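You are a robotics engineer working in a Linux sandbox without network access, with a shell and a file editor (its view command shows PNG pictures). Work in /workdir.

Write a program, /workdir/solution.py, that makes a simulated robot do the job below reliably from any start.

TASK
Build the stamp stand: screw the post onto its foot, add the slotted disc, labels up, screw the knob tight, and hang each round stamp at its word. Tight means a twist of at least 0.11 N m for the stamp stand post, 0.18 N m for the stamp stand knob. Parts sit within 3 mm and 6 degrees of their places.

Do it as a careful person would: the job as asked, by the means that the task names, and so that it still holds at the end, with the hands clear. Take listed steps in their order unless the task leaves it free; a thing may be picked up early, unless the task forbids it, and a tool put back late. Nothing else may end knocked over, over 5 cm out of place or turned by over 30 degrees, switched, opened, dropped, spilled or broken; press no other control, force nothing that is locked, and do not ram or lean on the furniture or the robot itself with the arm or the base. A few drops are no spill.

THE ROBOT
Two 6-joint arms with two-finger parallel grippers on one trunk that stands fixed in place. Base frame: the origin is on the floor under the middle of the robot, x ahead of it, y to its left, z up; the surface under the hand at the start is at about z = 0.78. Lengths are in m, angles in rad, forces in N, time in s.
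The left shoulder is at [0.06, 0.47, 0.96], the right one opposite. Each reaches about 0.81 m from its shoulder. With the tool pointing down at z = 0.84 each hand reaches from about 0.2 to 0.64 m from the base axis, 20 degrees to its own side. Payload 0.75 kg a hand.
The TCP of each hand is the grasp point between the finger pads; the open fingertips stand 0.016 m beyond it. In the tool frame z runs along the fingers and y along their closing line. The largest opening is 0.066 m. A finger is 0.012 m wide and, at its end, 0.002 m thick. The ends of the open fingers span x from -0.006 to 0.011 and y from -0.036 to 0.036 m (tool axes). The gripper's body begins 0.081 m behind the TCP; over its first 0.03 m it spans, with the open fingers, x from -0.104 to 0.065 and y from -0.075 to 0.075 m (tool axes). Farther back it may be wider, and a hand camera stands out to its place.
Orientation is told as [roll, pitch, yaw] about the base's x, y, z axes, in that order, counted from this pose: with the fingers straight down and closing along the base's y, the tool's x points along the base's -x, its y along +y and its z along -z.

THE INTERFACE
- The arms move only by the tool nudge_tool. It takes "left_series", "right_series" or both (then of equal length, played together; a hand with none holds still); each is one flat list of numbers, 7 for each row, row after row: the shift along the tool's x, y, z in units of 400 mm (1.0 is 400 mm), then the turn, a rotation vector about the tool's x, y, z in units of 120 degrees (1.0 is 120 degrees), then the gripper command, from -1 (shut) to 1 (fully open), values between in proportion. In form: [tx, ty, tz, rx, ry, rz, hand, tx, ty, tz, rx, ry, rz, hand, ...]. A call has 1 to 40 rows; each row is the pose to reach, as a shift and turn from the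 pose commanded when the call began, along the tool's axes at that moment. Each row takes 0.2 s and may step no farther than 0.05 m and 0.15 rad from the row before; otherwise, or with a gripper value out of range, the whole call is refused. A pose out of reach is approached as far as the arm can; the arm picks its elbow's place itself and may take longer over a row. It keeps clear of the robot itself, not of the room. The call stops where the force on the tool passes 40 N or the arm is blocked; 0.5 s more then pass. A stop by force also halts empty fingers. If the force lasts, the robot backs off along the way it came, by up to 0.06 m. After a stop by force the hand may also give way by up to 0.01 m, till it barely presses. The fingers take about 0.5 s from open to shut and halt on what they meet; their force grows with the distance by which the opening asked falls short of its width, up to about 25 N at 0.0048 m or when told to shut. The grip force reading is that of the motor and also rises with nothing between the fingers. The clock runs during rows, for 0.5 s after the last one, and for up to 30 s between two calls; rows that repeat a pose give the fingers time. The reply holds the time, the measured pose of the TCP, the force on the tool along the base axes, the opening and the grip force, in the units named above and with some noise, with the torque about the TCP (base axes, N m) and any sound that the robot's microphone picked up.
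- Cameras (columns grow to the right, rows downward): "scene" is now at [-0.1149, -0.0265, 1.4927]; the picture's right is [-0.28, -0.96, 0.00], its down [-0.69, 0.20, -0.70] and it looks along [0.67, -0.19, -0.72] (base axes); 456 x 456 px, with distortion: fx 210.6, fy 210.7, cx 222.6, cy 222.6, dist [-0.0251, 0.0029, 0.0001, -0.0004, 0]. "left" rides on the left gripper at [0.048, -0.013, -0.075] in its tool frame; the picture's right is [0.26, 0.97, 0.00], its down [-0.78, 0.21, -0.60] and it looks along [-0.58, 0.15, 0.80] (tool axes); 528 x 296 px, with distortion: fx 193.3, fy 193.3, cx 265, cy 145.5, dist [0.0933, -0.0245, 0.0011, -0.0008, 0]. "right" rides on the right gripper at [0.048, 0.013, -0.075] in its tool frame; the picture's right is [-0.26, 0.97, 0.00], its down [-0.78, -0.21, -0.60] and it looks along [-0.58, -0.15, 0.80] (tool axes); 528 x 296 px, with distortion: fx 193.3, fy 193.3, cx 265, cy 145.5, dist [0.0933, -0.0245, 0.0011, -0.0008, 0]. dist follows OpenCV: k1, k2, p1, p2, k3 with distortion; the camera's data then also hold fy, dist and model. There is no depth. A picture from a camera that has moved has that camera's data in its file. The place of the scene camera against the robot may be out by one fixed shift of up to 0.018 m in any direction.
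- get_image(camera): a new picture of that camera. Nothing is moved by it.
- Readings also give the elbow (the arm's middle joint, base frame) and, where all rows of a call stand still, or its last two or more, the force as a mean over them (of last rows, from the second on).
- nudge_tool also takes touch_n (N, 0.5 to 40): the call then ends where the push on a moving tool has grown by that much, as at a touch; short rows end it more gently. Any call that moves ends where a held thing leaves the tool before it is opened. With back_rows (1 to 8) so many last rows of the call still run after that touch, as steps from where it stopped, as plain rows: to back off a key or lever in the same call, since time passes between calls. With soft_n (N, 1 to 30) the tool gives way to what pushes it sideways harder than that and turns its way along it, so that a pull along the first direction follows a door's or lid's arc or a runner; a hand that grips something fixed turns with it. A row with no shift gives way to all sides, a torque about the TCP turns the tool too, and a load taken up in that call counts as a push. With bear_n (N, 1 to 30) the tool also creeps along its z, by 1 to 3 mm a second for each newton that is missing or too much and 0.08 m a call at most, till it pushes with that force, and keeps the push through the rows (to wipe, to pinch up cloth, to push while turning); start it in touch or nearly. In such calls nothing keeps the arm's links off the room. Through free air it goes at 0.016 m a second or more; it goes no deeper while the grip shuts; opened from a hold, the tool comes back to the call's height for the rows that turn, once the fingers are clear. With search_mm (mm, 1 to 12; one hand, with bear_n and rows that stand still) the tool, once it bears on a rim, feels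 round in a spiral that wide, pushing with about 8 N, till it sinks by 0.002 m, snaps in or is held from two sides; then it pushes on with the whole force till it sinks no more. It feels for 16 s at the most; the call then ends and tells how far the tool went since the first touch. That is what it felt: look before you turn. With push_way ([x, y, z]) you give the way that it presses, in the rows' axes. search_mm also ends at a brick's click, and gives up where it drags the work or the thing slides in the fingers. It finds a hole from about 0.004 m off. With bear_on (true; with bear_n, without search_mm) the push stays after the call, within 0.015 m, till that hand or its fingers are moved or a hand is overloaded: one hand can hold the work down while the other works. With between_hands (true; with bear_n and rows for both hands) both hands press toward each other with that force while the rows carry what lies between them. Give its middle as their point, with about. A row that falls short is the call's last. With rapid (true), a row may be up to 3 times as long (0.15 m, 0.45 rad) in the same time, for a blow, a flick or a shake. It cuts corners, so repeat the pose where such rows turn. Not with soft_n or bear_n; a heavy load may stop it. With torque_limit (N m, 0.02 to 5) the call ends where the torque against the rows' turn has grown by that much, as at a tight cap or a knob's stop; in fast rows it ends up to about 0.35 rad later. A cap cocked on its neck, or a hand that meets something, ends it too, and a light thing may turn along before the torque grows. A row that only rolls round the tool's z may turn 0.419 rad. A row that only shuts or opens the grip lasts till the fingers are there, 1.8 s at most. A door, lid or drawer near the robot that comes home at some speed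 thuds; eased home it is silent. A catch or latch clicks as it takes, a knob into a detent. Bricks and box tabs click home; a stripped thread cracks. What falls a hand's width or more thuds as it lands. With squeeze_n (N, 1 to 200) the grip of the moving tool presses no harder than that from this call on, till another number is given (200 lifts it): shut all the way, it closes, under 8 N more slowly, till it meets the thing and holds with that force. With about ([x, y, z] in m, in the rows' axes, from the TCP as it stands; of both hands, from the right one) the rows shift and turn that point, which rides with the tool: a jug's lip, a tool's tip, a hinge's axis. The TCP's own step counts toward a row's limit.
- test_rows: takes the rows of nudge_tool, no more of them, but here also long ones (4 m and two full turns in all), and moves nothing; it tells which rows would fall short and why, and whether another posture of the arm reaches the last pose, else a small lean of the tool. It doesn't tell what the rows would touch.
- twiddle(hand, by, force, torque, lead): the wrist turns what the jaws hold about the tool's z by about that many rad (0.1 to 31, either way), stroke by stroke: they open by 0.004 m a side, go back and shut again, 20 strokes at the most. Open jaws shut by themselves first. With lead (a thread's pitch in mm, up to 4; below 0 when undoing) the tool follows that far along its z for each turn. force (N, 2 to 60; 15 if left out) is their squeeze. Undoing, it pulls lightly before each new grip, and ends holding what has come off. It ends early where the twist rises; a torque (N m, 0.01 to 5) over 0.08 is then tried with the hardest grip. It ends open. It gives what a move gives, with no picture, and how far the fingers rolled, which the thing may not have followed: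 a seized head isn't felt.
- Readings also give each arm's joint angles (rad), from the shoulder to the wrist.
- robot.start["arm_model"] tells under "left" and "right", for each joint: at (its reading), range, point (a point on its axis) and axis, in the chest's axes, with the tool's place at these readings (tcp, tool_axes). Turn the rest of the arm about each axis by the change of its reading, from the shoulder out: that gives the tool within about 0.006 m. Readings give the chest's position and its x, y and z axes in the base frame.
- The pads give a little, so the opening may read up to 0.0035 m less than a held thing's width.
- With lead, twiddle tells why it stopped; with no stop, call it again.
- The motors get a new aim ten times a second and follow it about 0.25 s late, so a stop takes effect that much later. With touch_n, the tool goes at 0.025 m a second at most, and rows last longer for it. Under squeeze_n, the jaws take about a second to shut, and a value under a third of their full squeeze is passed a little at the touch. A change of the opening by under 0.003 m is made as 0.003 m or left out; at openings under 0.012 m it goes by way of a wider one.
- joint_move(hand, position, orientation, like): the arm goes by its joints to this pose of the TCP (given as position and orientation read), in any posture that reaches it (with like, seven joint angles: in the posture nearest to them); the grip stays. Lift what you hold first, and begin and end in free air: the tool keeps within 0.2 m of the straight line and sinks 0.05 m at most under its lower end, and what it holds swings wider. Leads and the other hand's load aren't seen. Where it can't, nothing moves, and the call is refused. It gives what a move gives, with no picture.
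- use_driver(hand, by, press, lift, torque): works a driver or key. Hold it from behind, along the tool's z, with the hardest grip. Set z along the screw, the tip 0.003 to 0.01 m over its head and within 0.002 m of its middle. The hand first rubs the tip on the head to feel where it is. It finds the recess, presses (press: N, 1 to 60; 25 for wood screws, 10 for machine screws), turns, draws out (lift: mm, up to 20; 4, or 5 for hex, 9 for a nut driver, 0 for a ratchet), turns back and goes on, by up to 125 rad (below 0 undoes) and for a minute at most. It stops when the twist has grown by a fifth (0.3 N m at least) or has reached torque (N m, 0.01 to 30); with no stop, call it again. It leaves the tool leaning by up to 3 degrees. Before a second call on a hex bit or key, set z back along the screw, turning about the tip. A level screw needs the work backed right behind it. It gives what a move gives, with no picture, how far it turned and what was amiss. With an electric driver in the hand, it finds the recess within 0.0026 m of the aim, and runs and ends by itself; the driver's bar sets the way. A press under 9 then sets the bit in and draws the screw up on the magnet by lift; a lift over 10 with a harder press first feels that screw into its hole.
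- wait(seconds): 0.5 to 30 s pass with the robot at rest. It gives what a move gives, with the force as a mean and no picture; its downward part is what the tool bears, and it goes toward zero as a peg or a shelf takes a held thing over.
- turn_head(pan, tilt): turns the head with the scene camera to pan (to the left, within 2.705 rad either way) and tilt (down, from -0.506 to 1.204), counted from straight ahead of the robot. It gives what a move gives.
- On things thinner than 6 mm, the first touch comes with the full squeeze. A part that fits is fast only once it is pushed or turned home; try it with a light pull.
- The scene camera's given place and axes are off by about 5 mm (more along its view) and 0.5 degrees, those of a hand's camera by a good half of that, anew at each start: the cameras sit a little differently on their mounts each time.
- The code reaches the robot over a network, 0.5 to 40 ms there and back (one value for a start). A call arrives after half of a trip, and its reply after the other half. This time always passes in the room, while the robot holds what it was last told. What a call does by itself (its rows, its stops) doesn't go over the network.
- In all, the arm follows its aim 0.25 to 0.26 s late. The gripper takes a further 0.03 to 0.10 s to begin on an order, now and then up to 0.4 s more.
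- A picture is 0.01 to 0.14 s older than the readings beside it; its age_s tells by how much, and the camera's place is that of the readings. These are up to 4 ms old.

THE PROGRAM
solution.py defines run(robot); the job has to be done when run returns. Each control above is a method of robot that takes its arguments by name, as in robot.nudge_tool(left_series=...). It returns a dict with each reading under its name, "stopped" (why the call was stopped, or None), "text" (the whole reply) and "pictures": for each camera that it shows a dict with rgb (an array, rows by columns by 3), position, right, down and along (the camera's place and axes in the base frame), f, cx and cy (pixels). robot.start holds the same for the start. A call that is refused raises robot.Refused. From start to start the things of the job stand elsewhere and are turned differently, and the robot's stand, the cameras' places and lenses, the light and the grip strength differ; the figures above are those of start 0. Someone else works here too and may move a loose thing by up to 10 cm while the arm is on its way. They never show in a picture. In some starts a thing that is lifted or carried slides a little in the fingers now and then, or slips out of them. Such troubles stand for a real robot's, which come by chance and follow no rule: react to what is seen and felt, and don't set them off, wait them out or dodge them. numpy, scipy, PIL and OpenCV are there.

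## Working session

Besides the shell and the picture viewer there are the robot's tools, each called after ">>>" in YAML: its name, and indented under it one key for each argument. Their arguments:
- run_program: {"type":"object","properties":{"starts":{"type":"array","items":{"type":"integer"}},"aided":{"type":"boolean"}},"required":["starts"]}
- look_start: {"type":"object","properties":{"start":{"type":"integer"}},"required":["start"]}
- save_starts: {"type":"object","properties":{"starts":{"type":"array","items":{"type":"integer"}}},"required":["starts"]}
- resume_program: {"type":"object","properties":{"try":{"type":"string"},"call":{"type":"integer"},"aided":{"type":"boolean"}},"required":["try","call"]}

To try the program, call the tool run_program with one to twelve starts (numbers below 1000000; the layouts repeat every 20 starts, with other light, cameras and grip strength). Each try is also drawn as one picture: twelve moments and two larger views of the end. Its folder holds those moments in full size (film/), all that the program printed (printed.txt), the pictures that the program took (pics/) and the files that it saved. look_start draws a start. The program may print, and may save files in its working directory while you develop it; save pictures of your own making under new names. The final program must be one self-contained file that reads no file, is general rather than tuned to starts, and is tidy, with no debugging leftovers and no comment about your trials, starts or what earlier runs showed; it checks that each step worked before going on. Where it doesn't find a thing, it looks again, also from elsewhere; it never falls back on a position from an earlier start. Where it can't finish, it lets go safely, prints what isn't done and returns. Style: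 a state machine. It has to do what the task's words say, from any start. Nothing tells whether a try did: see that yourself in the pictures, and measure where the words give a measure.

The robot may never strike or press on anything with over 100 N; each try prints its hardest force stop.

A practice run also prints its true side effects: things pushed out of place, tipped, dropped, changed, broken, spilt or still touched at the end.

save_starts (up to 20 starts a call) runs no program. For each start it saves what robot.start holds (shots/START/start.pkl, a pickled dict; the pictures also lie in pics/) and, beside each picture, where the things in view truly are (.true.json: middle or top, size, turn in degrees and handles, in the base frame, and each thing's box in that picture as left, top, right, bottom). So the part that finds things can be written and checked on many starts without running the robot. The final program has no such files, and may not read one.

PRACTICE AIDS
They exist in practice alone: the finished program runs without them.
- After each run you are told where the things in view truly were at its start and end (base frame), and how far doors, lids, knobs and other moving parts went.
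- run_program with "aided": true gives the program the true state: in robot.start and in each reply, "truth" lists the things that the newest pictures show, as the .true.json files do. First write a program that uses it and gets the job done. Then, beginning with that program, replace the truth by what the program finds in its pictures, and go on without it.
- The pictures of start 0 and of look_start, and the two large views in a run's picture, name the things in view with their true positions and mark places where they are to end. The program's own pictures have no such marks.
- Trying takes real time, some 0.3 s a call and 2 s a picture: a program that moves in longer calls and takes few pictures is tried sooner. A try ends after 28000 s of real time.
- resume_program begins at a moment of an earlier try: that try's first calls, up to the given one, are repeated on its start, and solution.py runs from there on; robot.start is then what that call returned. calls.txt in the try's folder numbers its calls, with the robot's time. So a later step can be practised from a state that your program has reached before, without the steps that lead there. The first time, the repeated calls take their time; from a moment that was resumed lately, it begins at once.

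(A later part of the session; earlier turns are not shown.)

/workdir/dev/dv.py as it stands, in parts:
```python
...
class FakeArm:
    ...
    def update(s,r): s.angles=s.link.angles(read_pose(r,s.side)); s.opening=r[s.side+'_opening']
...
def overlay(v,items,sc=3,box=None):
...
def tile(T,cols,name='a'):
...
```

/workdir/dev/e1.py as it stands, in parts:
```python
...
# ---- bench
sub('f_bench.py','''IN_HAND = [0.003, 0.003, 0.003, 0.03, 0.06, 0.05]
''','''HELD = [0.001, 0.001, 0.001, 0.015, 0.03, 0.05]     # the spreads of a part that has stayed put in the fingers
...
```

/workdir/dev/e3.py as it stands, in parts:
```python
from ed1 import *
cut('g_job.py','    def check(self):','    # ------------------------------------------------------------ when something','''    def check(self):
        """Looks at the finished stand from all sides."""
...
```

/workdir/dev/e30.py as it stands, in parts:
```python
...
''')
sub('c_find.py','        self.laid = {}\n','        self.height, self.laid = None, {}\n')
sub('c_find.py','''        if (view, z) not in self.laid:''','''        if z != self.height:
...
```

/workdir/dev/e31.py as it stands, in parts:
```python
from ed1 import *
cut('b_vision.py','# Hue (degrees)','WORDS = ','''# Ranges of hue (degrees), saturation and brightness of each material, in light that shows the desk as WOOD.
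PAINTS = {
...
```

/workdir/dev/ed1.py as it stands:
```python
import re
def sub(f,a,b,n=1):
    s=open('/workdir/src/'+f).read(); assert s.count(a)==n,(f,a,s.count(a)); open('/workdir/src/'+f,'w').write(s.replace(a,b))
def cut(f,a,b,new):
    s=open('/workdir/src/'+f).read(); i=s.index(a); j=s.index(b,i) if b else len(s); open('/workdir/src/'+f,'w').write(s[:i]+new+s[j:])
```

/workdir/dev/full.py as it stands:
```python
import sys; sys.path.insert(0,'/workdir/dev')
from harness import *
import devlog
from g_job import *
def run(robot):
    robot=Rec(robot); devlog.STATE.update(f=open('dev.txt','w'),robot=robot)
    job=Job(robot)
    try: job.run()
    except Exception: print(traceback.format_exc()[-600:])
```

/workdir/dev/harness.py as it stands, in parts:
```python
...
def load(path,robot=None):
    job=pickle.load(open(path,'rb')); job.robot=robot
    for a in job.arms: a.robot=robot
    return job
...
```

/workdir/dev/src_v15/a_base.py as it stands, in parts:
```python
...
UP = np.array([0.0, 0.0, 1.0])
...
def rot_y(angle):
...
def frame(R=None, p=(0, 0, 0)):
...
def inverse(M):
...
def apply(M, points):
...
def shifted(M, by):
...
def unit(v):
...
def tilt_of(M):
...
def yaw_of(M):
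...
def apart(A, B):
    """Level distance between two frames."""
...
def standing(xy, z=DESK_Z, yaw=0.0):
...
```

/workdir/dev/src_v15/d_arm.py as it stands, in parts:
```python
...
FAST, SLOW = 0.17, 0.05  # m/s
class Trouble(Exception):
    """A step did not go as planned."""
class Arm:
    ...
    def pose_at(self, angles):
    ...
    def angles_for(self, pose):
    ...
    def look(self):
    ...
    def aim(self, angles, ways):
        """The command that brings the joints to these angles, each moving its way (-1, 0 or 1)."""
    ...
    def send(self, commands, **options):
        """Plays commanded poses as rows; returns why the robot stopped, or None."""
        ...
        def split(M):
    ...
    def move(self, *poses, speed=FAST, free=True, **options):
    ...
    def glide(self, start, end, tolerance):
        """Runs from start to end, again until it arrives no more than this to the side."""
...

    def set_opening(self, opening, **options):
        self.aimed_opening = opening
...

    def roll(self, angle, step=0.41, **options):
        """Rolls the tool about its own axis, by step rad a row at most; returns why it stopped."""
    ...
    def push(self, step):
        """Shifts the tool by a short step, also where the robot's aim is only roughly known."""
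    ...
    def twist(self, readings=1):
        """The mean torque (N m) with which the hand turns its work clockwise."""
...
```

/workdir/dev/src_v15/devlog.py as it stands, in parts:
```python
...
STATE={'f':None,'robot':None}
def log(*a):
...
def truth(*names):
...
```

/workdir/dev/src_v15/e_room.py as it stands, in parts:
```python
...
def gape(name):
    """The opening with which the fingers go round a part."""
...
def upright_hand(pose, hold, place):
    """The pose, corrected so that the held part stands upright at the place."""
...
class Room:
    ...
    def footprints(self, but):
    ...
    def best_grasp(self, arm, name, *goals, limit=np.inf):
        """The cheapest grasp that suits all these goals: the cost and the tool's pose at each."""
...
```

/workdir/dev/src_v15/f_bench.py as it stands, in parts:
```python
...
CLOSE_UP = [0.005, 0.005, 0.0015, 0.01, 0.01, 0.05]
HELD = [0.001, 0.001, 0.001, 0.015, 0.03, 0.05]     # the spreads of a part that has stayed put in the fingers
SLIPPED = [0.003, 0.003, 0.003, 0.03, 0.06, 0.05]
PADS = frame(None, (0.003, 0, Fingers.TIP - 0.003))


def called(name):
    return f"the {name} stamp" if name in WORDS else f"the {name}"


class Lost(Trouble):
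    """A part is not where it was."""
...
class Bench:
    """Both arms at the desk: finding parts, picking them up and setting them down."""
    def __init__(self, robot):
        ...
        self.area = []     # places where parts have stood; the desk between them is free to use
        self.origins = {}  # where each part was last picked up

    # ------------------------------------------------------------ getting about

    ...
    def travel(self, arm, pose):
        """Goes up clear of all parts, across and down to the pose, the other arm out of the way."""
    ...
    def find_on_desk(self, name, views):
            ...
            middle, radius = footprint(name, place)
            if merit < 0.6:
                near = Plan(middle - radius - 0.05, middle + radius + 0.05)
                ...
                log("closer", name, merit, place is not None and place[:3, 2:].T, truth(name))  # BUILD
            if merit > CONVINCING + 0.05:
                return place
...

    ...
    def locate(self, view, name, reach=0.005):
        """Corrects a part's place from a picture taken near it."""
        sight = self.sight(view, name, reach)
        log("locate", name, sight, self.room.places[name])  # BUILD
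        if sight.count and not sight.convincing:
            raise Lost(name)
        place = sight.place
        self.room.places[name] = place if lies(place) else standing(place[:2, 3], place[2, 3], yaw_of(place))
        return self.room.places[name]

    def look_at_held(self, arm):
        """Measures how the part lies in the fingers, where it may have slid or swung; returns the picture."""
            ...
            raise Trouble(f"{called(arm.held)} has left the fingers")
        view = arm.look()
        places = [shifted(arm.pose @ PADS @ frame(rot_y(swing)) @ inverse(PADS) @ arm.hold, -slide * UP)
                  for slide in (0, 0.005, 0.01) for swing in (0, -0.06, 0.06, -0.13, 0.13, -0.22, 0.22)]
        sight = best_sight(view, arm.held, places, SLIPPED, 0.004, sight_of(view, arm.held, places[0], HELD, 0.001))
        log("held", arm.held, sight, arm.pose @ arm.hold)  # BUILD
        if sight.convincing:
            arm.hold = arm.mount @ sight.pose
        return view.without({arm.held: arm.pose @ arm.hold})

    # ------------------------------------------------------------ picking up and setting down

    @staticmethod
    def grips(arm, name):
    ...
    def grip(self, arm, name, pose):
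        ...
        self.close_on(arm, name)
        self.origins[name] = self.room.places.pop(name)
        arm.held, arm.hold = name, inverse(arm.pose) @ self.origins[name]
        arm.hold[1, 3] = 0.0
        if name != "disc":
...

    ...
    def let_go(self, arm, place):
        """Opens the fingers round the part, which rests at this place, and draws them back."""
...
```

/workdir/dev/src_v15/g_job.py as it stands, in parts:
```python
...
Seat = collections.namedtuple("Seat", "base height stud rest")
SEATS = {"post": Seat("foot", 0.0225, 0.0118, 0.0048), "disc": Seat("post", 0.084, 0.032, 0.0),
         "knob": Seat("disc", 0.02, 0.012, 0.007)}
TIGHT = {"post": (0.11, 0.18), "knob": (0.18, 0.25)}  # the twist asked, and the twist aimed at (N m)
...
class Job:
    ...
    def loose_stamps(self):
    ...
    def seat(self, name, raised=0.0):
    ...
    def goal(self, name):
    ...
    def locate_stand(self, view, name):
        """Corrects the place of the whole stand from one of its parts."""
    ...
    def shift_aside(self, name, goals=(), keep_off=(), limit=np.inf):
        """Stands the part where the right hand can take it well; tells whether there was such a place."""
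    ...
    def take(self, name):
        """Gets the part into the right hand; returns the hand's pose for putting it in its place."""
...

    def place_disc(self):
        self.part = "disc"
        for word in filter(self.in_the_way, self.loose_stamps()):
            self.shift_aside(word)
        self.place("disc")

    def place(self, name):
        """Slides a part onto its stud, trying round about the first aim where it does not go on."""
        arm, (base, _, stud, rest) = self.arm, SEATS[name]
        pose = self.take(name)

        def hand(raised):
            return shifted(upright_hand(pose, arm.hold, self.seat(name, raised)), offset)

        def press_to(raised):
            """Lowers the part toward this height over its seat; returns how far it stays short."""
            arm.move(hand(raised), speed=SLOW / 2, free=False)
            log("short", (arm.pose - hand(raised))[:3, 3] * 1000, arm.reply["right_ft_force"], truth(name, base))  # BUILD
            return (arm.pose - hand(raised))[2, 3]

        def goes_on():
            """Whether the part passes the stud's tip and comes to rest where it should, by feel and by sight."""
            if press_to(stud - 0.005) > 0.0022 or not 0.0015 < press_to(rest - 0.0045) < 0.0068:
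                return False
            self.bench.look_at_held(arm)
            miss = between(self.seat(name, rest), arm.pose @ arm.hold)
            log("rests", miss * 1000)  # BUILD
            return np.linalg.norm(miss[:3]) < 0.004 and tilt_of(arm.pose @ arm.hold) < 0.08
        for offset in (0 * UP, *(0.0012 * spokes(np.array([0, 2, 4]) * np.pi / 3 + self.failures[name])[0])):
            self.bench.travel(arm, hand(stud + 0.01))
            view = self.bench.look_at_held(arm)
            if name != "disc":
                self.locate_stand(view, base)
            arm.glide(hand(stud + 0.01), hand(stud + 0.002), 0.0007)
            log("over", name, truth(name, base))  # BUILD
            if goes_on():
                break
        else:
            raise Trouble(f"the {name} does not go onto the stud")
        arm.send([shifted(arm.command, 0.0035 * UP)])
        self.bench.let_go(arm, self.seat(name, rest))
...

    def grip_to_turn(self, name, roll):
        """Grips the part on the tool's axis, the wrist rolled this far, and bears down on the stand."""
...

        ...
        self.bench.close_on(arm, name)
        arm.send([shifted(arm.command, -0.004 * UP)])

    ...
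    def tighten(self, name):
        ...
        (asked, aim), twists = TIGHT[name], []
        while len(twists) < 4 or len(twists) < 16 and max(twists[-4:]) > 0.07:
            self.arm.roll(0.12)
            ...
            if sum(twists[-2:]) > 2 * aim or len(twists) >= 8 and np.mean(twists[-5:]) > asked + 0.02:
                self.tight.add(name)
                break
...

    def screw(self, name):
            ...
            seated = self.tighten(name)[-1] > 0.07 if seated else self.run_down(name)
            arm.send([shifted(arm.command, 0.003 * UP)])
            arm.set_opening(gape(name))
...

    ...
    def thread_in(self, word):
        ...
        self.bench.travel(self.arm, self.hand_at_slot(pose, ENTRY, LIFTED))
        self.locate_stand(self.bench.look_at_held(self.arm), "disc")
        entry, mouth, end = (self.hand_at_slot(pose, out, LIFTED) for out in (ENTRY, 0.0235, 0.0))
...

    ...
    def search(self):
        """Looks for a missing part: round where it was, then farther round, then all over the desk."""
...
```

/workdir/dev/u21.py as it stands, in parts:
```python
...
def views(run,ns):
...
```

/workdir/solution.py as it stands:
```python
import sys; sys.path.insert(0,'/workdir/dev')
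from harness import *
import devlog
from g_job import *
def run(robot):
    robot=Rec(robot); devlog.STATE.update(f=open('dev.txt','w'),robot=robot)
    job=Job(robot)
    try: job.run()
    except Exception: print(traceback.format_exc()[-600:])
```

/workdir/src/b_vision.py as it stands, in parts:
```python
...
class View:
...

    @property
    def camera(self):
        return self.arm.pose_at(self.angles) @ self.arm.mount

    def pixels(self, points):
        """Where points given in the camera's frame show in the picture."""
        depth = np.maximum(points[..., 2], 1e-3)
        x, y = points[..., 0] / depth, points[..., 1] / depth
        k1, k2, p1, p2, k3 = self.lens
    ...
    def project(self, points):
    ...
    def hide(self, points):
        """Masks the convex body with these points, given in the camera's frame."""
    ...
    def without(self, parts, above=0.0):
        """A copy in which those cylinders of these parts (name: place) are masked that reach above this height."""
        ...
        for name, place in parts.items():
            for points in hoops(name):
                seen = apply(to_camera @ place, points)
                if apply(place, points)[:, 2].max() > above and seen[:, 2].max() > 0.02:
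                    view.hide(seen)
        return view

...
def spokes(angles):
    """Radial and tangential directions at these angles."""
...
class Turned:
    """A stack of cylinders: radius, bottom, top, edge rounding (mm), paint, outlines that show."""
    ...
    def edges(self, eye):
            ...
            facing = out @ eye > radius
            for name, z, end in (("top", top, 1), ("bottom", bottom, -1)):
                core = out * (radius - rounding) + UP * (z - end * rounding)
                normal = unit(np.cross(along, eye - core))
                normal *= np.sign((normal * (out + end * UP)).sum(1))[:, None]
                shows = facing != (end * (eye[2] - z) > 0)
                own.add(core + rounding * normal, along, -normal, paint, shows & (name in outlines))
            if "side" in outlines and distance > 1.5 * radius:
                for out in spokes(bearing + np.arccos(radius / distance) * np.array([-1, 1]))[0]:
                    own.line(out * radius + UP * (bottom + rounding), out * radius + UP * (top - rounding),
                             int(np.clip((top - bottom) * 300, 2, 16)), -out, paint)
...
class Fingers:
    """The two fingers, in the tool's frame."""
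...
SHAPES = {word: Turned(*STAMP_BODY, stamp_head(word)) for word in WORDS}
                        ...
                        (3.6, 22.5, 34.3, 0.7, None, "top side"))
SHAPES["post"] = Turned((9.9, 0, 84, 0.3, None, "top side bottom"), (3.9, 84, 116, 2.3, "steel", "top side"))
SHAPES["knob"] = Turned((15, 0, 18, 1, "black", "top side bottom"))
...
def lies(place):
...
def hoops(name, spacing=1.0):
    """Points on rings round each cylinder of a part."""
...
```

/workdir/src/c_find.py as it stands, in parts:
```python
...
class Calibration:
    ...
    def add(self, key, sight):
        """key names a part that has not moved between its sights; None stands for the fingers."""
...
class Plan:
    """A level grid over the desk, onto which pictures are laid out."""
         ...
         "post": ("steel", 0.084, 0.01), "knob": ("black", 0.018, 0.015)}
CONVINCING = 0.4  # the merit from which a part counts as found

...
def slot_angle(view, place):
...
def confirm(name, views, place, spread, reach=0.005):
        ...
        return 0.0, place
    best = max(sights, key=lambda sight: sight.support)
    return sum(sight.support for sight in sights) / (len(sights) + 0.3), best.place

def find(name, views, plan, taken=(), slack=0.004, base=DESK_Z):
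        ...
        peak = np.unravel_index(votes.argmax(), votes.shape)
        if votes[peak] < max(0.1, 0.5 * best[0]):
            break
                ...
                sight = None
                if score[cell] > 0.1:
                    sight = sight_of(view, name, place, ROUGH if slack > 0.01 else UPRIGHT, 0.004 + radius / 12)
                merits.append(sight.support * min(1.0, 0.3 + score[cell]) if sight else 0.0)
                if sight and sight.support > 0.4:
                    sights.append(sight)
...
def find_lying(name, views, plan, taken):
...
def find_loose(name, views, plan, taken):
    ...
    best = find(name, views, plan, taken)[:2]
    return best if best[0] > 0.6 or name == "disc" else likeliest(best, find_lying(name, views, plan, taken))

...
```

```bash
cd /workdir/dev; cat > e32.py <<'E'
from ed1 import *
# masking
sub('b_vision.py','''            for points in hoops(name):
                seen = apply(to_camera @ place, points)
                if apply(place, points)[:, 2].max() > above and seen[:, 2].max() > 0.02:
                    view.hide(seen)
''','''            for points in hoops(name, 0.008):
                seen = apply(to_camera @ place, points)
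                seen = seen[np.hypot(seen[:, 0], seen[:, 1]) < 2.2 * seen[:, 2]]
                if len(seen) and apply(place, points)[:, 2].max() > above:
                    view.hide(seen)
''')
sub('b_vision.py','''    @property
    def convincing(self):
        return self.outline + self.support > 0.95
''','''    @property
    def merit(self):
        return (self.outline + self.support) / 2

    @property
    def convincing(self):
        return self.merit > 0.475
''')
sub('c_find.py','CONVINCING = 0.4  #','CONVINCING = 0.42  #')
sub('c_find.py','''    best = max(sights, key=lambda sight: sight.support)
    return sum(sight.support for sight in sights) / (len(sights) + 0.3), best.place''','''    best = max(sights, key=lambda sight: sight.merit)
    return sum(sight.merit for sight in sights) / (len(sights) + 0.3), best.place''')
sub('c_find.py','''                if score[cell] > 0.1:
''','''                if score[cell] > 0.05:
''')
sub('c_find.py','''sight.support * min(1.0, 0.3 + score[cell]) if sight else 0.0)
                if sight and sight.support > 0.4:''','''sight.merit * min(1.0, 0.5 + score[cell]) if sight else 0.0)
                if sight and sight.convincing:''')
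sub('c_find.py','max(0.1, 0.5 * best[0])','max(0.1, 0.45 * best[0])')
sub('c_find.py','return best if best[0] > 0.6 or name','return best if best[0] > CERTAIN or name')
sub('c_find.py','CONVINCING = 0.42  # the merit from which a part counts as found','CONVINCING, CERTAIN = 0.42, 0.65  # the merit from which a part counts as found, and as past doubt')
sub('f_bench.py','if merit < 0.6:','if merit < CERTAIN:')
sub('f_bench.py','if merit > CONVINCING + 0.05:','if merit > (CERTAIN if middle[0] > self.room.back + 0.02 else CONVINCING + 0.05):')
sub('f_bench.py','''        if sight.count and not sight.convincing:
            raise Lost(name)
        place = sight.place
        self.room.places[name] = place if lies(place) else standing(place[:2, 3], place[2, 3], yaw_of(place))
''','''        if sight.count >= 14:
            if not sight.convincing:
                raise Lost(name)
            place = sight.place
            self.room.places[name] = place if lies(place) else standing(place[:2, 3], place[2, 3], yaw_of(place))
''')
cut('f_bench.py','''        view = arm.look()
        places = [shifted(arm.pose @ PADS''','''        return view.without({arm.held''','''        view = arm.look()
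        sight = sight_of(view, arm.held, arm.pose @ arm.hold, HELD, 0.001)
        for swings in SWINGS:
            places = [shifted(arm.pose @ PADS @ frame(rot_y(swing)) @ inverse(PADS) @ arm.hold, -slide * UP)
                      for slide in (0, 0.005, 0.01) for swing in swings]
            sight = best_sight(view, arm.held, places, SLIPPED, 0.004, sight)
            log("held", arm.held, sight, arm.pose @ arm.hold)  # BUILD
            if sight.convincing:
                arm.hold = arm.mount @ sight.pose
                break
''')
sub('f_bench.py','''PADS = frame(None, (0.003, 0, Fingers.TIP - 0.003))
''','''PADS = frame(None, (0.003, 0, Fingers.TIP - 0.003))  # what a held part swings about, by a little or by much
SWINGS = ((0, -0.06, 0.06, -0.13, 0.13, -0.22, 0.22), (-0.32, 0.32, -0.44, 0.44, -0.57, 0.57, -0.7, 0.7))
''')
# pressing
sub('d_arm.py','''    def set_opening(self''','''    def bear_down(self, depth):
        """Presses on what the tool rests on, by aiming this far below it; a depth of 0 ends the push."""
        angles = self.angles_for(shifted(self.pose, -depth * UP))
        ways = np.sign(angles - self.angles) * [0, 1, 1, 0, 0, 0] * (depth > 0)
        self.send([self.command @ inverse(self.aim(self.angles, self.ways)) @ self.aim(angles, ways)])

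    def set_opening(self''')
E
python3 e32.py; grep -h ' held ' ../runs/015_*/dev.txt | awk '{split($6,a,"/"); m=(a[1]+a[2])/2; n[$4]++; s[$4]+=m; if(!($4 in lo)||m<lo[$4])lo[$4]=m; if(m<0.55)print} END{for(k in n)print k,n[k],s[k]/n[k],lo[k]}' | cut -c1-150;  grep -h ' locate ' ../runs/015_*/dev.txt | awk '{split($6,a,"/"); m=(a[1]+a[2])/2; n[$4]++; s[$4]+=m; if(!($4 in lo)||m<lo[$4])lo[$4]=m;  if(!($4 in c)||$8<c[$4])c[$4]=$8; if(m<0.55)print} END{for(k in n)print k,n[k],s[k]/n[k],lo[k],c[k]}' | cut -c1-150
```

```text
[165 304] held disc sup 0.37/0.51 n 91 d [   1.9   -2.    -7.   -36.2   79.3 -245.2] at [ 363.4 -139.6  920.3]
[171 318] held disc sup 0.28/0.38 n 90 d [ -0.8   2.1  -0.    8.2   3.9 130.3] at [ 356.  -135.8  929.1]
[180 337] held disc sup 0.30/0.43 n 87 d [  -0.6   -0.3   -3.3  -79.5  193.1 -256.7] at [ 357.7 -140.   926.5]
[193 363] held disc sup 0.38/0.46 n 87 d [ -2.1   0.6  -0.6 -37.8 128.4 118.5] at [ 357.2 -453.3  822.4]
[58 151] held post sup 0.40/0.49 n 57 d [-0.   0.1  0.5 -1.3 -7.9 -0.2] at [362.2   4.3 820. ]
void 5 0.874 0.825
due 6 0.84 0.77
posted 5 0.86 0.725
draft 5 0.873 0.795
copy 5 0.874 0.83
sent 6 0.829167 0.7
final 5 0.839 0.75
rush 4 0.82625 0.73
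audit 5 0.87 0.795
knob 16 0.859375 0.72
disc 18 0.825833 0.33
post 14 0.763571 0.445
credit 5 0.832 0.66
[247 544] locate disc sup 0.21/0.21 n 8 d [  -0.6    0.4   -0.    -0.1    0.1 -118.4] at [ 340.9 -491.5  779.7]
[272 610] locate disc sup 0.00/0.00 n 0 d [-0.  0. -0.  0.  0. -0.] at [ 341.1 -491.7  779.6]
[498 962] locate final sup 0.36/0.71 n 37 d [ 0.5 -0.4  0.5 -0.6 -2.9  0. ] at [ 293.6 -136.   839.4]
[49 136] locate post sup 0.49/0.51 n 77 d [-0.2 -0.1 -0.2  2.8  0.7 -0. ] at [458.3 132.9 779.8]
void 15 0.848333 0.635 36
due 18 0.857222 0.775 37
posted 15 0.868667 0.765 37
draft 15 0.766333 0.585 37
copy 15 0.840333 0.775 37
sent 18 0.827778 0.67 20
foot 13 0.930385 0.845 29
final 15 0.747667 0.535 37
rush 12 0.775 0.645 37
audit 15 0.844 0.74 30
knob 80 0.87375 0.645 41
disc 169 0.94003 0 0
post 58 0.835431 0.5 68
credit 15 0.842333 0.785 37
```

```bash
cd /workdir/dev; cat > e33.py <<'E'
from ed1 import *
cut('d_arm.py','    def bear_down(','    def set_opening(self','''    def bear_down(self, depth):
        """Presses on what the tool rests on, by aiming this far below it."""
        angles = self.angles_for(shifted(self.pose, -depth * UP))
        self.send([self.aim(angles, np.sign(angles - self.angles) * [0, 1, 1, 0, 0, 0])])

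    def ease_off(self):
        self.send([self.aim(self.angles, np.zeros(6)) if self.tracking else shifted(self.command, 0.003 * UP)])

''')
sub('g_job.py','arm.send([shifted(arm.command, -0.004 * UP)])','arm.bear_down(0.0035)')
sub('g_job.py','arm.send([shifted(arm.command, 0.003 * UP)])','arm.ease_off()')
cut('g_job.py','    def place_disc(self):','    def grip_to_turn','''    def place_disc(self):
        """The disc will hide the post, so the post is located first, from the pose that the hand will have."""
        self.part = "disc"
        for word in filter(self.in_the_way, self.loose_stamps()):
            self.shift_aside(word)
        _, poses = self.room.best_grasp(self.arm, "disc", self.goal("disc"))
        if poses:
            self.arm.aimed_opening = gape("disc")
            self.bench.travel(self.arm, shifted(poses[0], (SEATS["disc"].stud + 0.01) * UP))
            self.locate_stand(self.arm.look(), "post")
        self.place("disc")

    def look_in_hand(self, pose, base):
        """Locates the held part, which the hand is to hold upright in this pose, and the stand by its base."""
        view = self.bench.look_at_held(self.arm)
        if tilt_of(pose @ self.arm.hold) > 0.25:
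            raise Trouble(f"{called(self.arm.held)} has swung in the fingers")
        if self.arm.held != "disc":
            self.locate_stand(view, base)

    def place(self, name):
        """Slides a part onto its stud, trying round about the first aim where it does not go on."""
        arm, (base, _, stud, rest) = self.arm, SEATS[name]
        pose = self.take(name)

        def hand(raised):
            return shifted(upright_hand(pose, arm.hold, self.seat(name, raised)), offset)

        def press_to(raised):
            """Lowers the part toward this height over its seat; returns how far it stays short, as felt and as seen."""
            arm.move(hand(raised), speed=SLOW / 2, free=False)
            felt = (arm.pose - hand(raised))[2, 3]
            self.look_in_hand(pose, base)
            log("short", felt * 1000, (arm.pose @ arm.hold - self.seat(name, raised))[:3, 3] * 1000, arm.reply["right_ft_force"], truth(name, base))  # BUILD
            return felt, (arm.pose @ arm.hold - self.seat(name, raised))[2, 3]

        def goes_on():
            """Whether the part passes the stud's tip, and then comes to rest where it should."""
            felt, seen = press_to(stud - 0.005)
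            if felt > 0.0022 or seen > 0.003:
                return False
            felt, seen = press_to(rest - 0.0045)
            return 0.0015 < felt < 0.0068 and seen < 0.0075 and apart(arm.pose @ arm.hold, self.seat(name)) < 0.004
        for offset in (0 * UP, *(0.0014 * spokes(np.array([0, 2, 4, 1, 3, 5]) * np.pi / 3 + self.failures[name])[0])):
            self.bench.travel(arm, hand(stud + 0.01))
            self.look_in_hand(pose, base)
            arm.glide(hand(stud + 0.01), hand(stud + 0.002), 0.0007)
            log("over", name, truth(name, base))  # BUILD
            if goes_on():
                break
        else:
            raise Trouble(f"the {name} does not go onto the stud")
        arm.ease_off()
        self.bench.let_go(arm, self.seat(name, rest))
        found = self.bench.locate(arm.look(), name)
        log("placed", truth(name, base))  # BUILD
        if apart(found, self.seat(name)) > 0.005 or (found - self.seat(name, rest))[2, 3] > 0.0035:
            raise Lost(name)
        self.mounted.add(name)
        self.tight.discard(name)

''')
sub('g_job.py','Seat("disc", 0.02, 0.012, 0.007)','Seat("disc", 0.02, 0.012, 0.0075)')
sub('g_job.py','self.locate_stand(self.bench.look_at_held(self.arm), "disc")','self.look_in_hand(pose, "disc")')
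cut('g_job.py','        while len(twists) < 4 or','''                self.tight.add(name)''','''        while len(twists) < 6 or len(twists) < 24 and max(twists[-6:]) > 0.07:
            self.arm.roll(0.08)
            twists.append(self.arm.twist(3))
            log("tighten", twists[-1], truth(name, "foot", "disc"))  # BUILD
            ample = twists[-1] > aim + 0.07 or sum(twists[-2:]) > 2 * aim
            if ample or len(twists) >= 12 and np.mean(twists[-6:]) > asked + 0.03:
''')
E
python3 e33.py; cat > m10.py <<'E'
from u21 import *
run='015_start47'; job,V=views(run,(49,51,58)); T=[]
import re
for n,v in V.items():
    l=[l for l in open(f'/workdir/runs/{run}/dev.txt') if l.startswith(f'[{n} ') and ' at ' in l][0]; print(l)
    p=np.array([float(x) for x in re.search(r'at \[(.*)\]',l).group(1).split()])/1000
    s=sight_of(v,'post',frame(None,p),CLOSE_UP,.002); c=v.project(p[None]+[0,0,.07])[0]; print(s.outline,s.support)
    T.append(overlay(v,[s],3,(c[0]-60,c[1]-110,c[0]+60,c[1]+90)))
tile(T,3)
E
rm -f ../v/a.png; python3 m10.py
```

```text
[49 136] locate post sup 0.49/0.51 n 77 d [-0.2 -0.1 -0.2  2.8  0.7 -0. ] at [458.3 132.9 779.8]

0.51361775 0.4920325
[51 139] locate post sup 0.64/0.70 n 72 d [-0.2 -0.1  0.3 -4.  -3.5 -0. ] at [458.1 132.8 780.1]

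0.6370091 0.5843313
[58 151] held post sup 0.40/0.49 n 57 d [-0.   0.1  0.5 -1.3 -7.9 -0.2] at [362.2   4.3 820. ]

0.44596356 0.35887063
```

View /workdir/v/a.png

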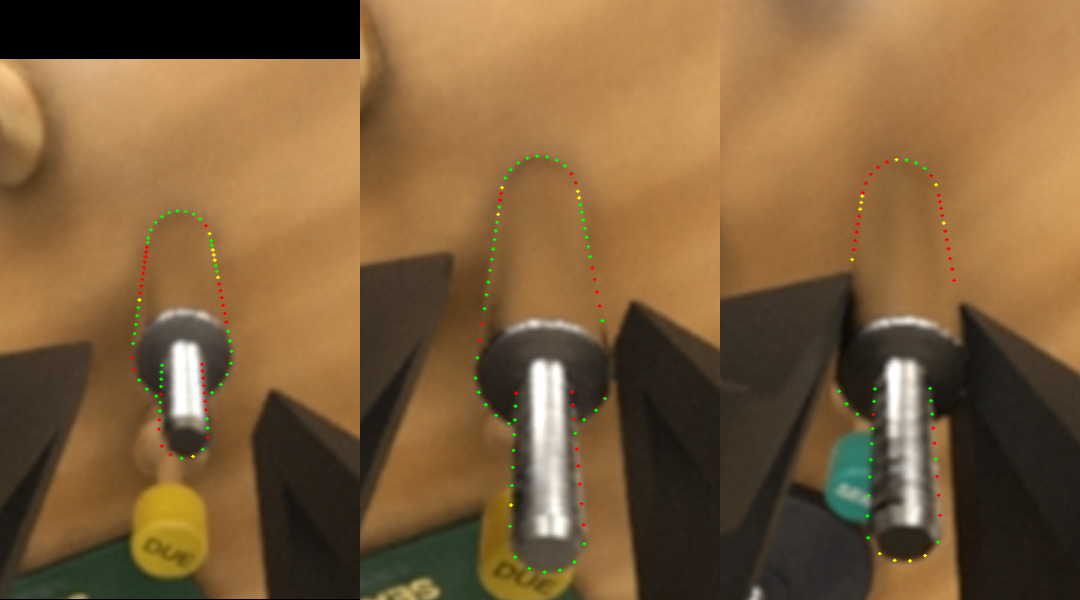

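```bash
cd /workdir/dev; cat > m11.py <<'E'
"merits of fits at wrong places, with Bench.sight"
from u21 import *
import re
rng=np.random.default_rng(0); M=collections.defaultdict(list)
for run in [r for r in sorted(os.listdir('/workdir/runs')) if r[:3]>='015' and os.path.exists(f'/workdir/runs/{r}/film.png')]:
    todo=[]
    for l in open(f'/workdir/runs/{run}/dev.txt'):
        if ' locate ' in l and ' at ' in l:
            p=np.array([float(x) for x in re.search(r'at \[(.*)\]',l).group(1).split()])/1000
            if p[2]<0.785 and l.split()[3]!='disc': todo.append((int(l[1:].split()[0]),l.split()[3],p))
    job,V=views(run,[t[0] for t in todo])
    for n,name,p in todo:
        for k in range(8 if name in('post','knob') else 2):
            d=rng.uniform(.012,.05); q=p+d*spokes(rng.uniform(0,7))[0]; job.places.clear(); job.places[name]=frame(None,q)
            s=job.bench.sight(V[n],name)
            if s.count>=14 and np.linalg.norm(s.place[:2,3]-p[:2])>.003: M[name if name not in WORDS else 'stamp'].append(s.merit)
for k,m in M.items(): print(k,len(m),np.percentile(m,[50,90,97,100]))
E
python3 m11.py
```

```text
post 99 [0.32 0.47 0.53 0.79]
foot 25 [0.19 0.25 0.29 0.35]
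knob 172 [0.14 0.26 0.32 0.47]
stamp 204 [0.27 0.38 0.42 0.48]
```

```bash
cd /workdir/dev; cat > e34.py <<'E'
from ed1 import *
cut('b_vision.py','''            for name, z, end in (("top", top, 1), ("bottom", bottom, -1)):''','''            if "side" in outlines''','''            for name, z, end in (("top", top, 1), ("bottom", bottom, -1)):
                core = out * (radius - rounding) + UP * (z - end * rounding)
                normal = unit(np.cross(along, eye - core))
                open_to_eye = end * (eye[2] - z) > 0
                skyline = facing != open_to_eye
                normal *= np.sign((normal * (out + end * UP * skyline[:, None])).sum(1))[:, None]
                shows = skyline & (name in outlines) | (open_to_eye and end > 0 and "face" in outlines)
                own.add(core + rounding * normal, along, -normal, paint, shows)
''')
sub('b_vision.py','''SHAPES["post"] = Turned((9.9, 0, 84, 0.3, None, "top side bottom"), (3.9, 84, 116, 2.3, "steel", "top side"))''',
'''SHAPES["post"] = Turned((9.9, 0, 84, 0.3, None, "face top side bottom"), (3.9, 84, 116, 2.3, "steel", "top side"))''')
cut('f_bench.py','''        sight = self.sight(view, name, reach)
        log("locate"''','''        return self.room.places[name]

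    def look_at_held''','''        sight, expected = self.sight(view, name, reach), self.room.places[name]
        log("locate", name, sight, expected)  # BUILD
        found_again = name in self.missed and apart(self.missed[name], expected) < 0.004
        if sight.count >= 14 and sight.convincing:
            place = sight.place
            self.room.places[name] = place if lies(place) else standing(place[:2, 3], place[2, 3], yaw_of(place))
        elif sight.count >= 14 and not found_again:
            self.missed[name] = expected
            raise Lost(name)
''')
sub('f_bench.py','''        """Corrects a part's place from a picture taken near it."""''','''        """Corrects a part's place from a picture taken near it.

        A part that does not show is lost, unless a search has already found it at this same place."""''')
sub('f_bench.py','''        self.origins = {}  # where each part was last picked up
''','''        self.origins = {}  # where each part was last picked up
        self.missed = {}   # where a part has failed to show since then
''')
sub('f_bench.py','''        self.origins[name] = self.room.places.pop(name)
''','''        self.origins[name] = self.room.places.pop(name)
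        self.missed.pop(name, None)
''')
E
cp -r ../src /tmp/src_pre; python3 e34.py; cat > m12.py <<'E'
"post fits with and without the near rim"
from u21 import *
import re
new=SHAPES['post']; old=Turned((9.9, 0, 84, 0.3, None, "top side bottom"), (3.9, 84, 116, 2.3, "steel", "top side")); D=[]
for run in [r for r in sorted(os.listdir('/workdir/runs')) if r[:3]>='014' and os.path.exists(f'/workdir/runs/{r}/film.png')]:
    todo=[]
    for l in open(f'/workdir/runs/{run}/dev.txt'):
        if (' locate post' in l or ' held post' in l) and ' at ' in l: todo.append((int(l[1:].split()[0]),l.split()[2],np.array([float(x) for x in re.search(r'at \[(.*)\]',l).group(1).split()])/1000))
    job,V=views(run,[t[0] for t in todo])
    for n,kind,p in todo:
        r=[]
        for sh in(old,new):
            SHAPES['post']=sh; r.append(sight_of(V[n],'post',frame(None,p),CLOSE_UP if kind=='locate' else SLIPPED,.002))
        T=inverse(V[n].arm.pose_at(V[n].angles)); d=(T@r[1].place-T@r[0].place)[:3,3]*1000
        D.append((kind=='held',r[0].merit,r[1].merit,*d))
D=np.array(D)
for k in(0,1):
    d=D[D[:,0]==k]; print(len(d),'merit',np.percentile(d[:,1],[0,5,50]),np.percentile(d[:,2],[0,5,50]),'shift',d[:,3:].mean(0),d[:,3:].std(0))
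E
python3 m12.py; python3 m11.py
```

```text
155 merit [0.15 0.28 0.84] [0.18 0.28 0.82] shift [-0.11 -0.02  0.44] [0.59 0.22 0.63]
33 merit [0.29 0.34 0.72] [0.26 0.28 0.74] shift [-0.21 -0.06  0.1 ] [0.75 0.28 0.88]
post 100 [0.31 0.47 0.52 0.8 ]
foot 25 [0.19 0.25 0.29 0.35]
knob 172 [0.14 0.26 0.32 0.47]
stamp 204 [0.27 0.38 0.42 0.48]
```

```bash
cd /workdir/dev; cp /tmp/src_pre/b_vision.py ../src/b_vision.py; cat > e35.py <<'E'
from ed1 import *
cut('f_bench.py','''        for swings in SWINGS:''','''        return view.without({arm.held''','''        for swings, needed in ((SMALL_SWINGS, CONVINCING), (WIDE_SWINGS, CERTAIN)):
            places = [shifted(arm.pose @ PADS @ frame(rot_y(swing)) @ inverse(PADS) @ arm.hold, -slide * UP)
                      for slide in (0, 0.005, 0.01) for swing in swings]
            sight = best_sight(view, arm.held, places, SLIPPED, 0.004, sight)
            log("held", arm.held, sight, arm.pose @ arm.hold)  # BUILD
            if sight.merit > needed + 0.05:
                arm.hold = arm.mount @ sight.pose
                break
''')
cut('f_bench.py','PADS = frame','\n\ndef called','''PADS = frame(None, (0.003, 0, Fingers.TIP - 0.003))  # what a held part swings about
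SMALL_SWINGS = (0, -0.06, 0.06, -0.13, 0.13, -0.22, 0.22)
WIDE_SWINGS = (-0.32, 0.32, -0.44, 0.44, -0.57, 0.57, -0.7, 0.7)
''')
E
python3 e35.py; python3 names.py; cat > m13.py <<'E'
"wide swings: the tilted disc of start 43"
from u21 import *
import devlog; devlog.STATE.update(f=sys.stdout)
run='015_start43'; job,V=views(run,(153,154,155,156,165,171,193)); a=job.arm
for n,v in V.items():
    a.angles=v.angles; a.opening=v.opening; a.held='disc'; v.held='disc'; a.look=lambda:v
    if n<160:
        l=[l for l in open(f'/workdir/runs/{run}/dev.txt') if ' held disc' in l][0]; import re
        p=np.array([float(x) for x in re.search(r'at \[(.*)\]',l).group(1).split()])/1000; h0=inverse(a.pose)@standing(p[:2],p[2],slot_angle(v,frame(None,p)))
    a.hold=h0; t=time.time(); job.bench.look_at_held(a); print(n,np.degrees(tilt_of(a.pose@a.hold)),v.truth['disc']['tilt'],time.time()-t)
    if n<160: h0=a.hold
E
python3 m13.py; ls | tr '\n' ' '
```

```text
undefined set()
unused ['_']
unknown attrs set()
D.pkl D2.pkl S_007_start0.pkl S_007_start12.pkl S_007_start14.pkl S_007_start7.pkl __pycache__ an1.py build.py built.py cal_005_start4.pkl cands_1.0.pkl cands_1.15.pkl cmp.py crop.py discobs.pkl dv.py e1.py e2.py e3.py e30.py e31.py e32.py e33.py e34.py e35.py ed1.py fit0.py fits.py fits_014_start14.pkl fits_014_start15.pkl fits_014_start22.pkl fits_014_start25.pkl fits_014_start31.pkl fits_014_start6.pkl full.py harness.py heads.pkl kin.py m1.py m10.py m11.py m12.py m13.py m2.py m2a.txt m2b.txt m3.py m4.py m4a.txt m4b.txt m5.py m6.py m7.py m8.py m9.py mont.py names.py re_014_start15.txt re_014_start22.txt re_014_start25.txt re_014_start31.txt re_014_start6.txt replay.py replay2.py src_v13 src_v14 src_v15 surv t1.py t2.py t3.py t4.py t5.py t6.py t7.py t8.py t9.py u1.py u10.py u11.py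 u12.py u13.py u14.py u15.py u16.py u17.py u18.py u19.py u2.py u20.py u21.py u22.py u23.py u24.py u25.py u26.py u27.py u28.py u29.py u3.py u4.py u5.py u6.py u7.py u8.py u9.py vis0.py Traceback (most recent call last):
  File "/workdir/dev/m13.py", line 10, in <module>
    a.hold=h0; t=time.time(); job.bench.look_at_held(a); print(n,np.degrees(tilt_of(a.pose@a.hold)),v.truth['disc']['tilt'],time.time()-t)
                              ~~~~~~~~~~~~~~~~~~~~~~^^^
  File "/workdir/src/f_bench.py", line 158, in look_at_held
    raise Trouble(f"{called(arm.held)} has left the fingers")
d_arm.Trouble: the disc has left the fingers
```

```bash
cd /workdir/dev; grep -n ' held disc' ../runs/015_start43/dev.txt | cut -c1-60 | head -3; N=$(grep ' held disc' ../runs/015_start43/dev.txt | head -1 | sed -E 's/^\[([0-9]+) .*/\1/'); sed -i "s/(153,154,155,156,165,171,193)/($N,165,171,193)/; s/if n<160/if n<=$N/g" m13.py; python3 m13.py | cut -c1-150; grep -l find_lying *.py; grep -l "find_loose\|find_on_desk" *.py
```

```text
79:[159 294] held disc sup 0.87/0.99 n 95 d [ 0.5 -0.   0.1 
84:[165 304] held disc sup 0.37/0.51 n 91 d [   1.9   -2.   
89:[171 318] held disc sup 0.28/0.38 n 90 d [ -0.8   2.1  -0
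 held disc sup 0.87/0.99 n 95 d [-0.  -0.   0.  -0.7  5.6 -0.4] at [ 358.2 -138.3  926. ]
159 0.32448657399869124 0 0.01674365997314453
 held disc sup 0.30/0.43 n 91 d [ -2.2   1.5  -0.5  -8.4  22.4 131.9] at [ 358.7 -137.1  926.7]
 held disc sup 0.38/0.51 n 81 d [  -2.2   -3.2    1.  -302.6  307.4  311.9] at [ 358.3 -141.8  928.2]
165 0.28316613422295045 40 6.467225074768066
 held disc sup 0.27/0.37 n 90 d [ -1.9   1.2  -0.    4.    7.4 129.9] at [ 356.  -135.8  929.2]
 held disc sup 0.39/0.52 n 83 d [  -4.1   -2.7    0.7 -425.8  412.3  249.4] at [ 353.5 -139.6  929.9]
171 0.09877434664288895 40 6.422414302825928
 held disc sup 0.39/0.47 n 87 d [  -2.    -0.7   -0.9 -100.8   82.9  120.2] at [ 357.3 -453.2  822.2]
 held disc sup 0.49/0.55 n 92 d [  -2.1   -4.8   -0.4 -502.9  451.2  188.3] at [ 354.2 -455.8  822.6]
193 0.6254989982808813 38 6.383697509765625
built.py
e1.py
built.py
e1.py
u24.py
```

```bash
cd /workdir/dev; cat > e36.py <<'E'
from ed1 import *
cut('f_bench.py','    def look_at_held(','''        return view.without({arm.held''','''    def look_at_held(self, arm, strict=False):
        """Measures how the part lies in the fingers, where it may have slid or swung; returns the picture."""
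        if not self.grips(arm, arm.held):
            raise Trouble(f"{called(arm.held)} has left the fingers")
        view = arm.look()
        places = [shifted(arm.pose @ PADS @ frame(rot_y(swing)) @ inverse(PADS) @ arm.hold, -slide * UP)
                  for slide in (0, 0.005, 0.01) for swing in (0, -0.06, 0.06, -0.13, 0.13, -0.22, 0.22)]
        sight = best_sight(view, arm.held, places, SLIPPED, 0.004, sight_of(view, arm.held, places[0], HELD, 0.001))
        log("held", arm.held, sight, arm.pose @ arm.hold)  # BUILD
        if sight.convincing:
            arm.hold = arm.mount @ sight.pose
        elif strict:
            raise Trouble(f"{called(arm.held)} does not lie in the fingers as it was gripped")
''')
cut('f_bench.py','SMALL_SWINGS = ','\n\ndef called','')
sub('g_job.py','view = self.bench.look_at_held(self.arm)\n        if tilt','view = self.bench.look_at_held(self.arm, strict=self.failures[self.part] < 2)\n        if tilt')
E
python3 e36.py; python3 names.py; cat u24.py; sed -n 14,22p ../src/f_bench.py
```

```text
undefined set()
unused ['_']
unknown attrs set()
from u21 import *
import time
job,V=views('014_start14',range(74,91)); vs=list(V.values()); job.places['post']=standing((.31,-.3))
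taken=[(m,r+.004) for m,r in job.room.footprints(but='post')]
for w in (vs[4:],vs[:4],vs):
    t=time.time(); plan=Plan(high=(job.room.back+.1,.42)); m,p=find_loose('post',w,plan,taken); print(m,p[:3,2:].T,time.time()-t,footprint('post',p))
CLOSE_UP = [0.005, 0.005, 0.0015, 0.01, 0.01, 0.05]
HELD = [0.001, 0.001, 0.001, 0.015, 0.03, 0.05]     # the spreads of a part that has stayed put in the fingers
SLIPPED = [0.003, 0.003, 0.003, 0.03, 0.06, 0.05]
PADS = frame(None, (0.003, 0, Fingers.TIP - 0.003))  # what a held part swings about


def called(name):
    return f"the {name} stamp" if name in WORDS else f"the {name}"
```

```bash
cd /workdir/dev; python3 u24.py; cp full.py ../solution.py; rm -rf src_v16; cp -r ../src src_v16; python3 replay2.py PLACE_POST,PLACE_KNOB 015_start52 && tail -22 re_015_start52.txt | cut -c1-170
```

```text
0.45564276 [[-0.87  0.49  0.  ]
 [ 0.27 -0.4   0.79]] 6.078374862670898 (array([ 0.22, -0.37]), np.float64(0.06789983215851259))
0.39704573 [[-0.92  0.38  0.  ]
 [ 0.28 -0.39  0.79]] 5.781300067901611 (array([ 0.22, -0.37]), np.float64(0.06789994869800539))
0.42631698 [[ 0.    0.    1.  ]
 [ 0.33 -0.09  0.78]] 8.07668399810791 (array([ 0.33, -0.09]), np.float64(0.0099))
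Traceback (most recent call last):
  File "/workdir/dev/replay2.py", line 37, in <module>
    try: job.run()
         ~~~~~~~^^
  File "/workdir/src/g_job.py", line 67, in run
    steps[self.state]()
    ~~~~~~~~~~~~~~~~~^^
  File "/workdir/src/g_job.py", line 52, in <lambda>
    State.PLACE_POST: lambda: self.place("post"),
                              ~~~~~~~~~~^^^^^^^^
  File "/workdir/src/g_job.py", line 224, in place
    pose = self.take(name)
  File "/workdir/src/g_job.py", line 178, in take
    self.bench.pick(self.arm, name, poses[0])
    ~~~~~~~~~~~~~~~^^^^^^^^^^^^^^^^^^^^^^^^^^
  File "/workdir/src/f_bench.py", line 198, in pick
    self.grip(arm, name, pose)
    ~~~~~~~~~^^^^^^^^^^^^^^^^^
  File "/workdir/src/f_bench.py", line 185, in grip
    pose = self.locate(arm.look(), name) @ planned
           ~~~~~~~~~~~^^^^^^^^^^^^^^^^^^
  File "/workdir/src/f_bench.py", line 144, in locate
    found_again = name in self.missed and apart(self.missed[name], expected) < 0.004
                          ^^^^^^^^^^^
AttributeError: 'Bench' object has no attribute 'missed'
```

```bash
cd /workdir/dev; sed -i 's/    for a in job.arms: a.robot=robot/    job.bench.__dict__.setdefault("missed",{})\n&/' harness.py; cat > m14.py <<'E'
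from u21 import *
job,V=views('014_start14',range(74,91)); vs=list(V.values()); print(vs[-1].truth.get('post'))
job.places['post']=standing((.31,-.3)); taken=[(m,r+.004) for m,r in job.room.footprints(but='post')]
m,p=find_lying('post',vs[4:],Plan(high=(job.room.back+.1,.42)),taken); T=[]
for v in vs:
    s=sight_of(v,'post',p,LYING,.004); c=v.project(apply(p,UP[None]*.055))[0]
    if s.count: print(v.n,s.shown,s.outline,s.support); T.append(overlay(v,[s],3,(c[0]-65,c[1]-50,c[0]+65,c[1]+50)))
tile(T,3)
E
rm -f ../v/a.png; python3 m14.py; grep -n -B3 -A12 TROUBLE ../runs/014_start14/dev.txt | head -40 | cut -c1-170
```

```text
{'name': 'stamp stand post', 'centre': [0.228, -0.373, 0.79], 'size': [0.02, 0.02, 0.116], 'yaw': 62.0, 'tilt': 90, 'foot_top_z': [0.778, 0.802]}
75 1.0 0.6414173 0.6328536
77 0.5 0.7202973 0.7202973
81 0.4375 0.44837654 0.42144874
84 1.0 0.73179847 0.68807477
86 0.5125 0.67516893 0.67516893
90 0.375 0.5944051 0.5944051
35-[64 125] short [0.42 0.09 1.97] [-0.6, -0.1, 1.1] post [312, -304, 872] y-79 t2; foot [312, -305, 797] y1 t0
36-[65 126] short [4.16 2.87 7.96] [-0.8, -0.1, 8.7] post [315, -302, 872] y-80 t6; foot [312, -305, 797] y1 t0
37-[69 130] locate post sup 0.18 n 71 d [ 0.2  5.8 -0.5 13.3 -1.3 -0. ] at [ 303.9 -298.8  806.1]
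38:[69 130] TROUBLE the post is not where it was
39-[69 130] == RECOVER
40-[73 136] == SEARCH
41-[81 155] stand by foot 0.8795745 [ 0.31 -0.3   0.78] foot [312, -305, 797] y1 t0
42-[81 155] == SEARCH
43-[90 180] on stand post 0.43049514 post [228, -373, 790] y62 t90
44-[90 180] refind post [(np.float32(0.4), array([[ 0.  ,  0.  ,  1.  ],
45-       [ 0.33, -0.09,  0.78]])), (np.float32(0.4), array([[-0.06,  1.  , -0.  ],
46-       [ 0.62, -0.4 ,  0.79]]))] post [228, -373, 790] y62 t90
47-[90 180] == PLACE_POST
48-[90 180] take post inf None
49-[90 180] shift copy right [ 0.41 -0.39] 0
50-[92 190] locate copy sup 0.76 n 68 d [ 0.3 -0.5 -0.1  4.2 -2.7 -0. ] at [ 432.2 -365.3  779.9]
--
53-[98 199] held copy sup 0.75 n 52 d [-0.1  0.9  0.3 12.9 -1.1  0. ] at [ 415.9 -385.8  818.9]
54-[103 205] locate copy sup 0.81 n 67 d [ 1.1  0.   0.1  0.2 -9.1 -0. ] at [ 415.  -386.   780.1]
55-[103 205] take post inf None
56:[103 205] TROUBLE there is no way to take the post
57-[103 205] == RECOVER
58-[107 212] == SEARCH
59-[115 231] stand by foot 0.8756166 [ 0.31 -0.3   0.78] foot [312, -305, 797] y1 t0
60-[115 231] == PLACE_POST
61-[115 231] take post inf None
62:[115 231] TROUBLE there is no way to take the post
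63-[115 231] == RECOVER
64-[117 234] == SEARCH
65-[126 259] stand by foot 0.8799846 [ 0.31 -0.3   0.78] foot [312, -305, 797] y1 t0
66-[126 259] == PLACE_POST
67-[126 259] take post inf None
68:[126 259] TROUBLE there is no way to take the post
69-[126 259] == RECOVER
70-[128 262] == SEARCH
71-[137 287] stand by foot 0.87798136 [ 0.31 -0.3   0.78] foot [312, -305, 797] y1 t0
72-[137 287] == PLACE_POST
73-[137 287] take post inf None
74:[137 287] TROUBLE there is no way to take the post
75-[137 287] == RECOVER
```

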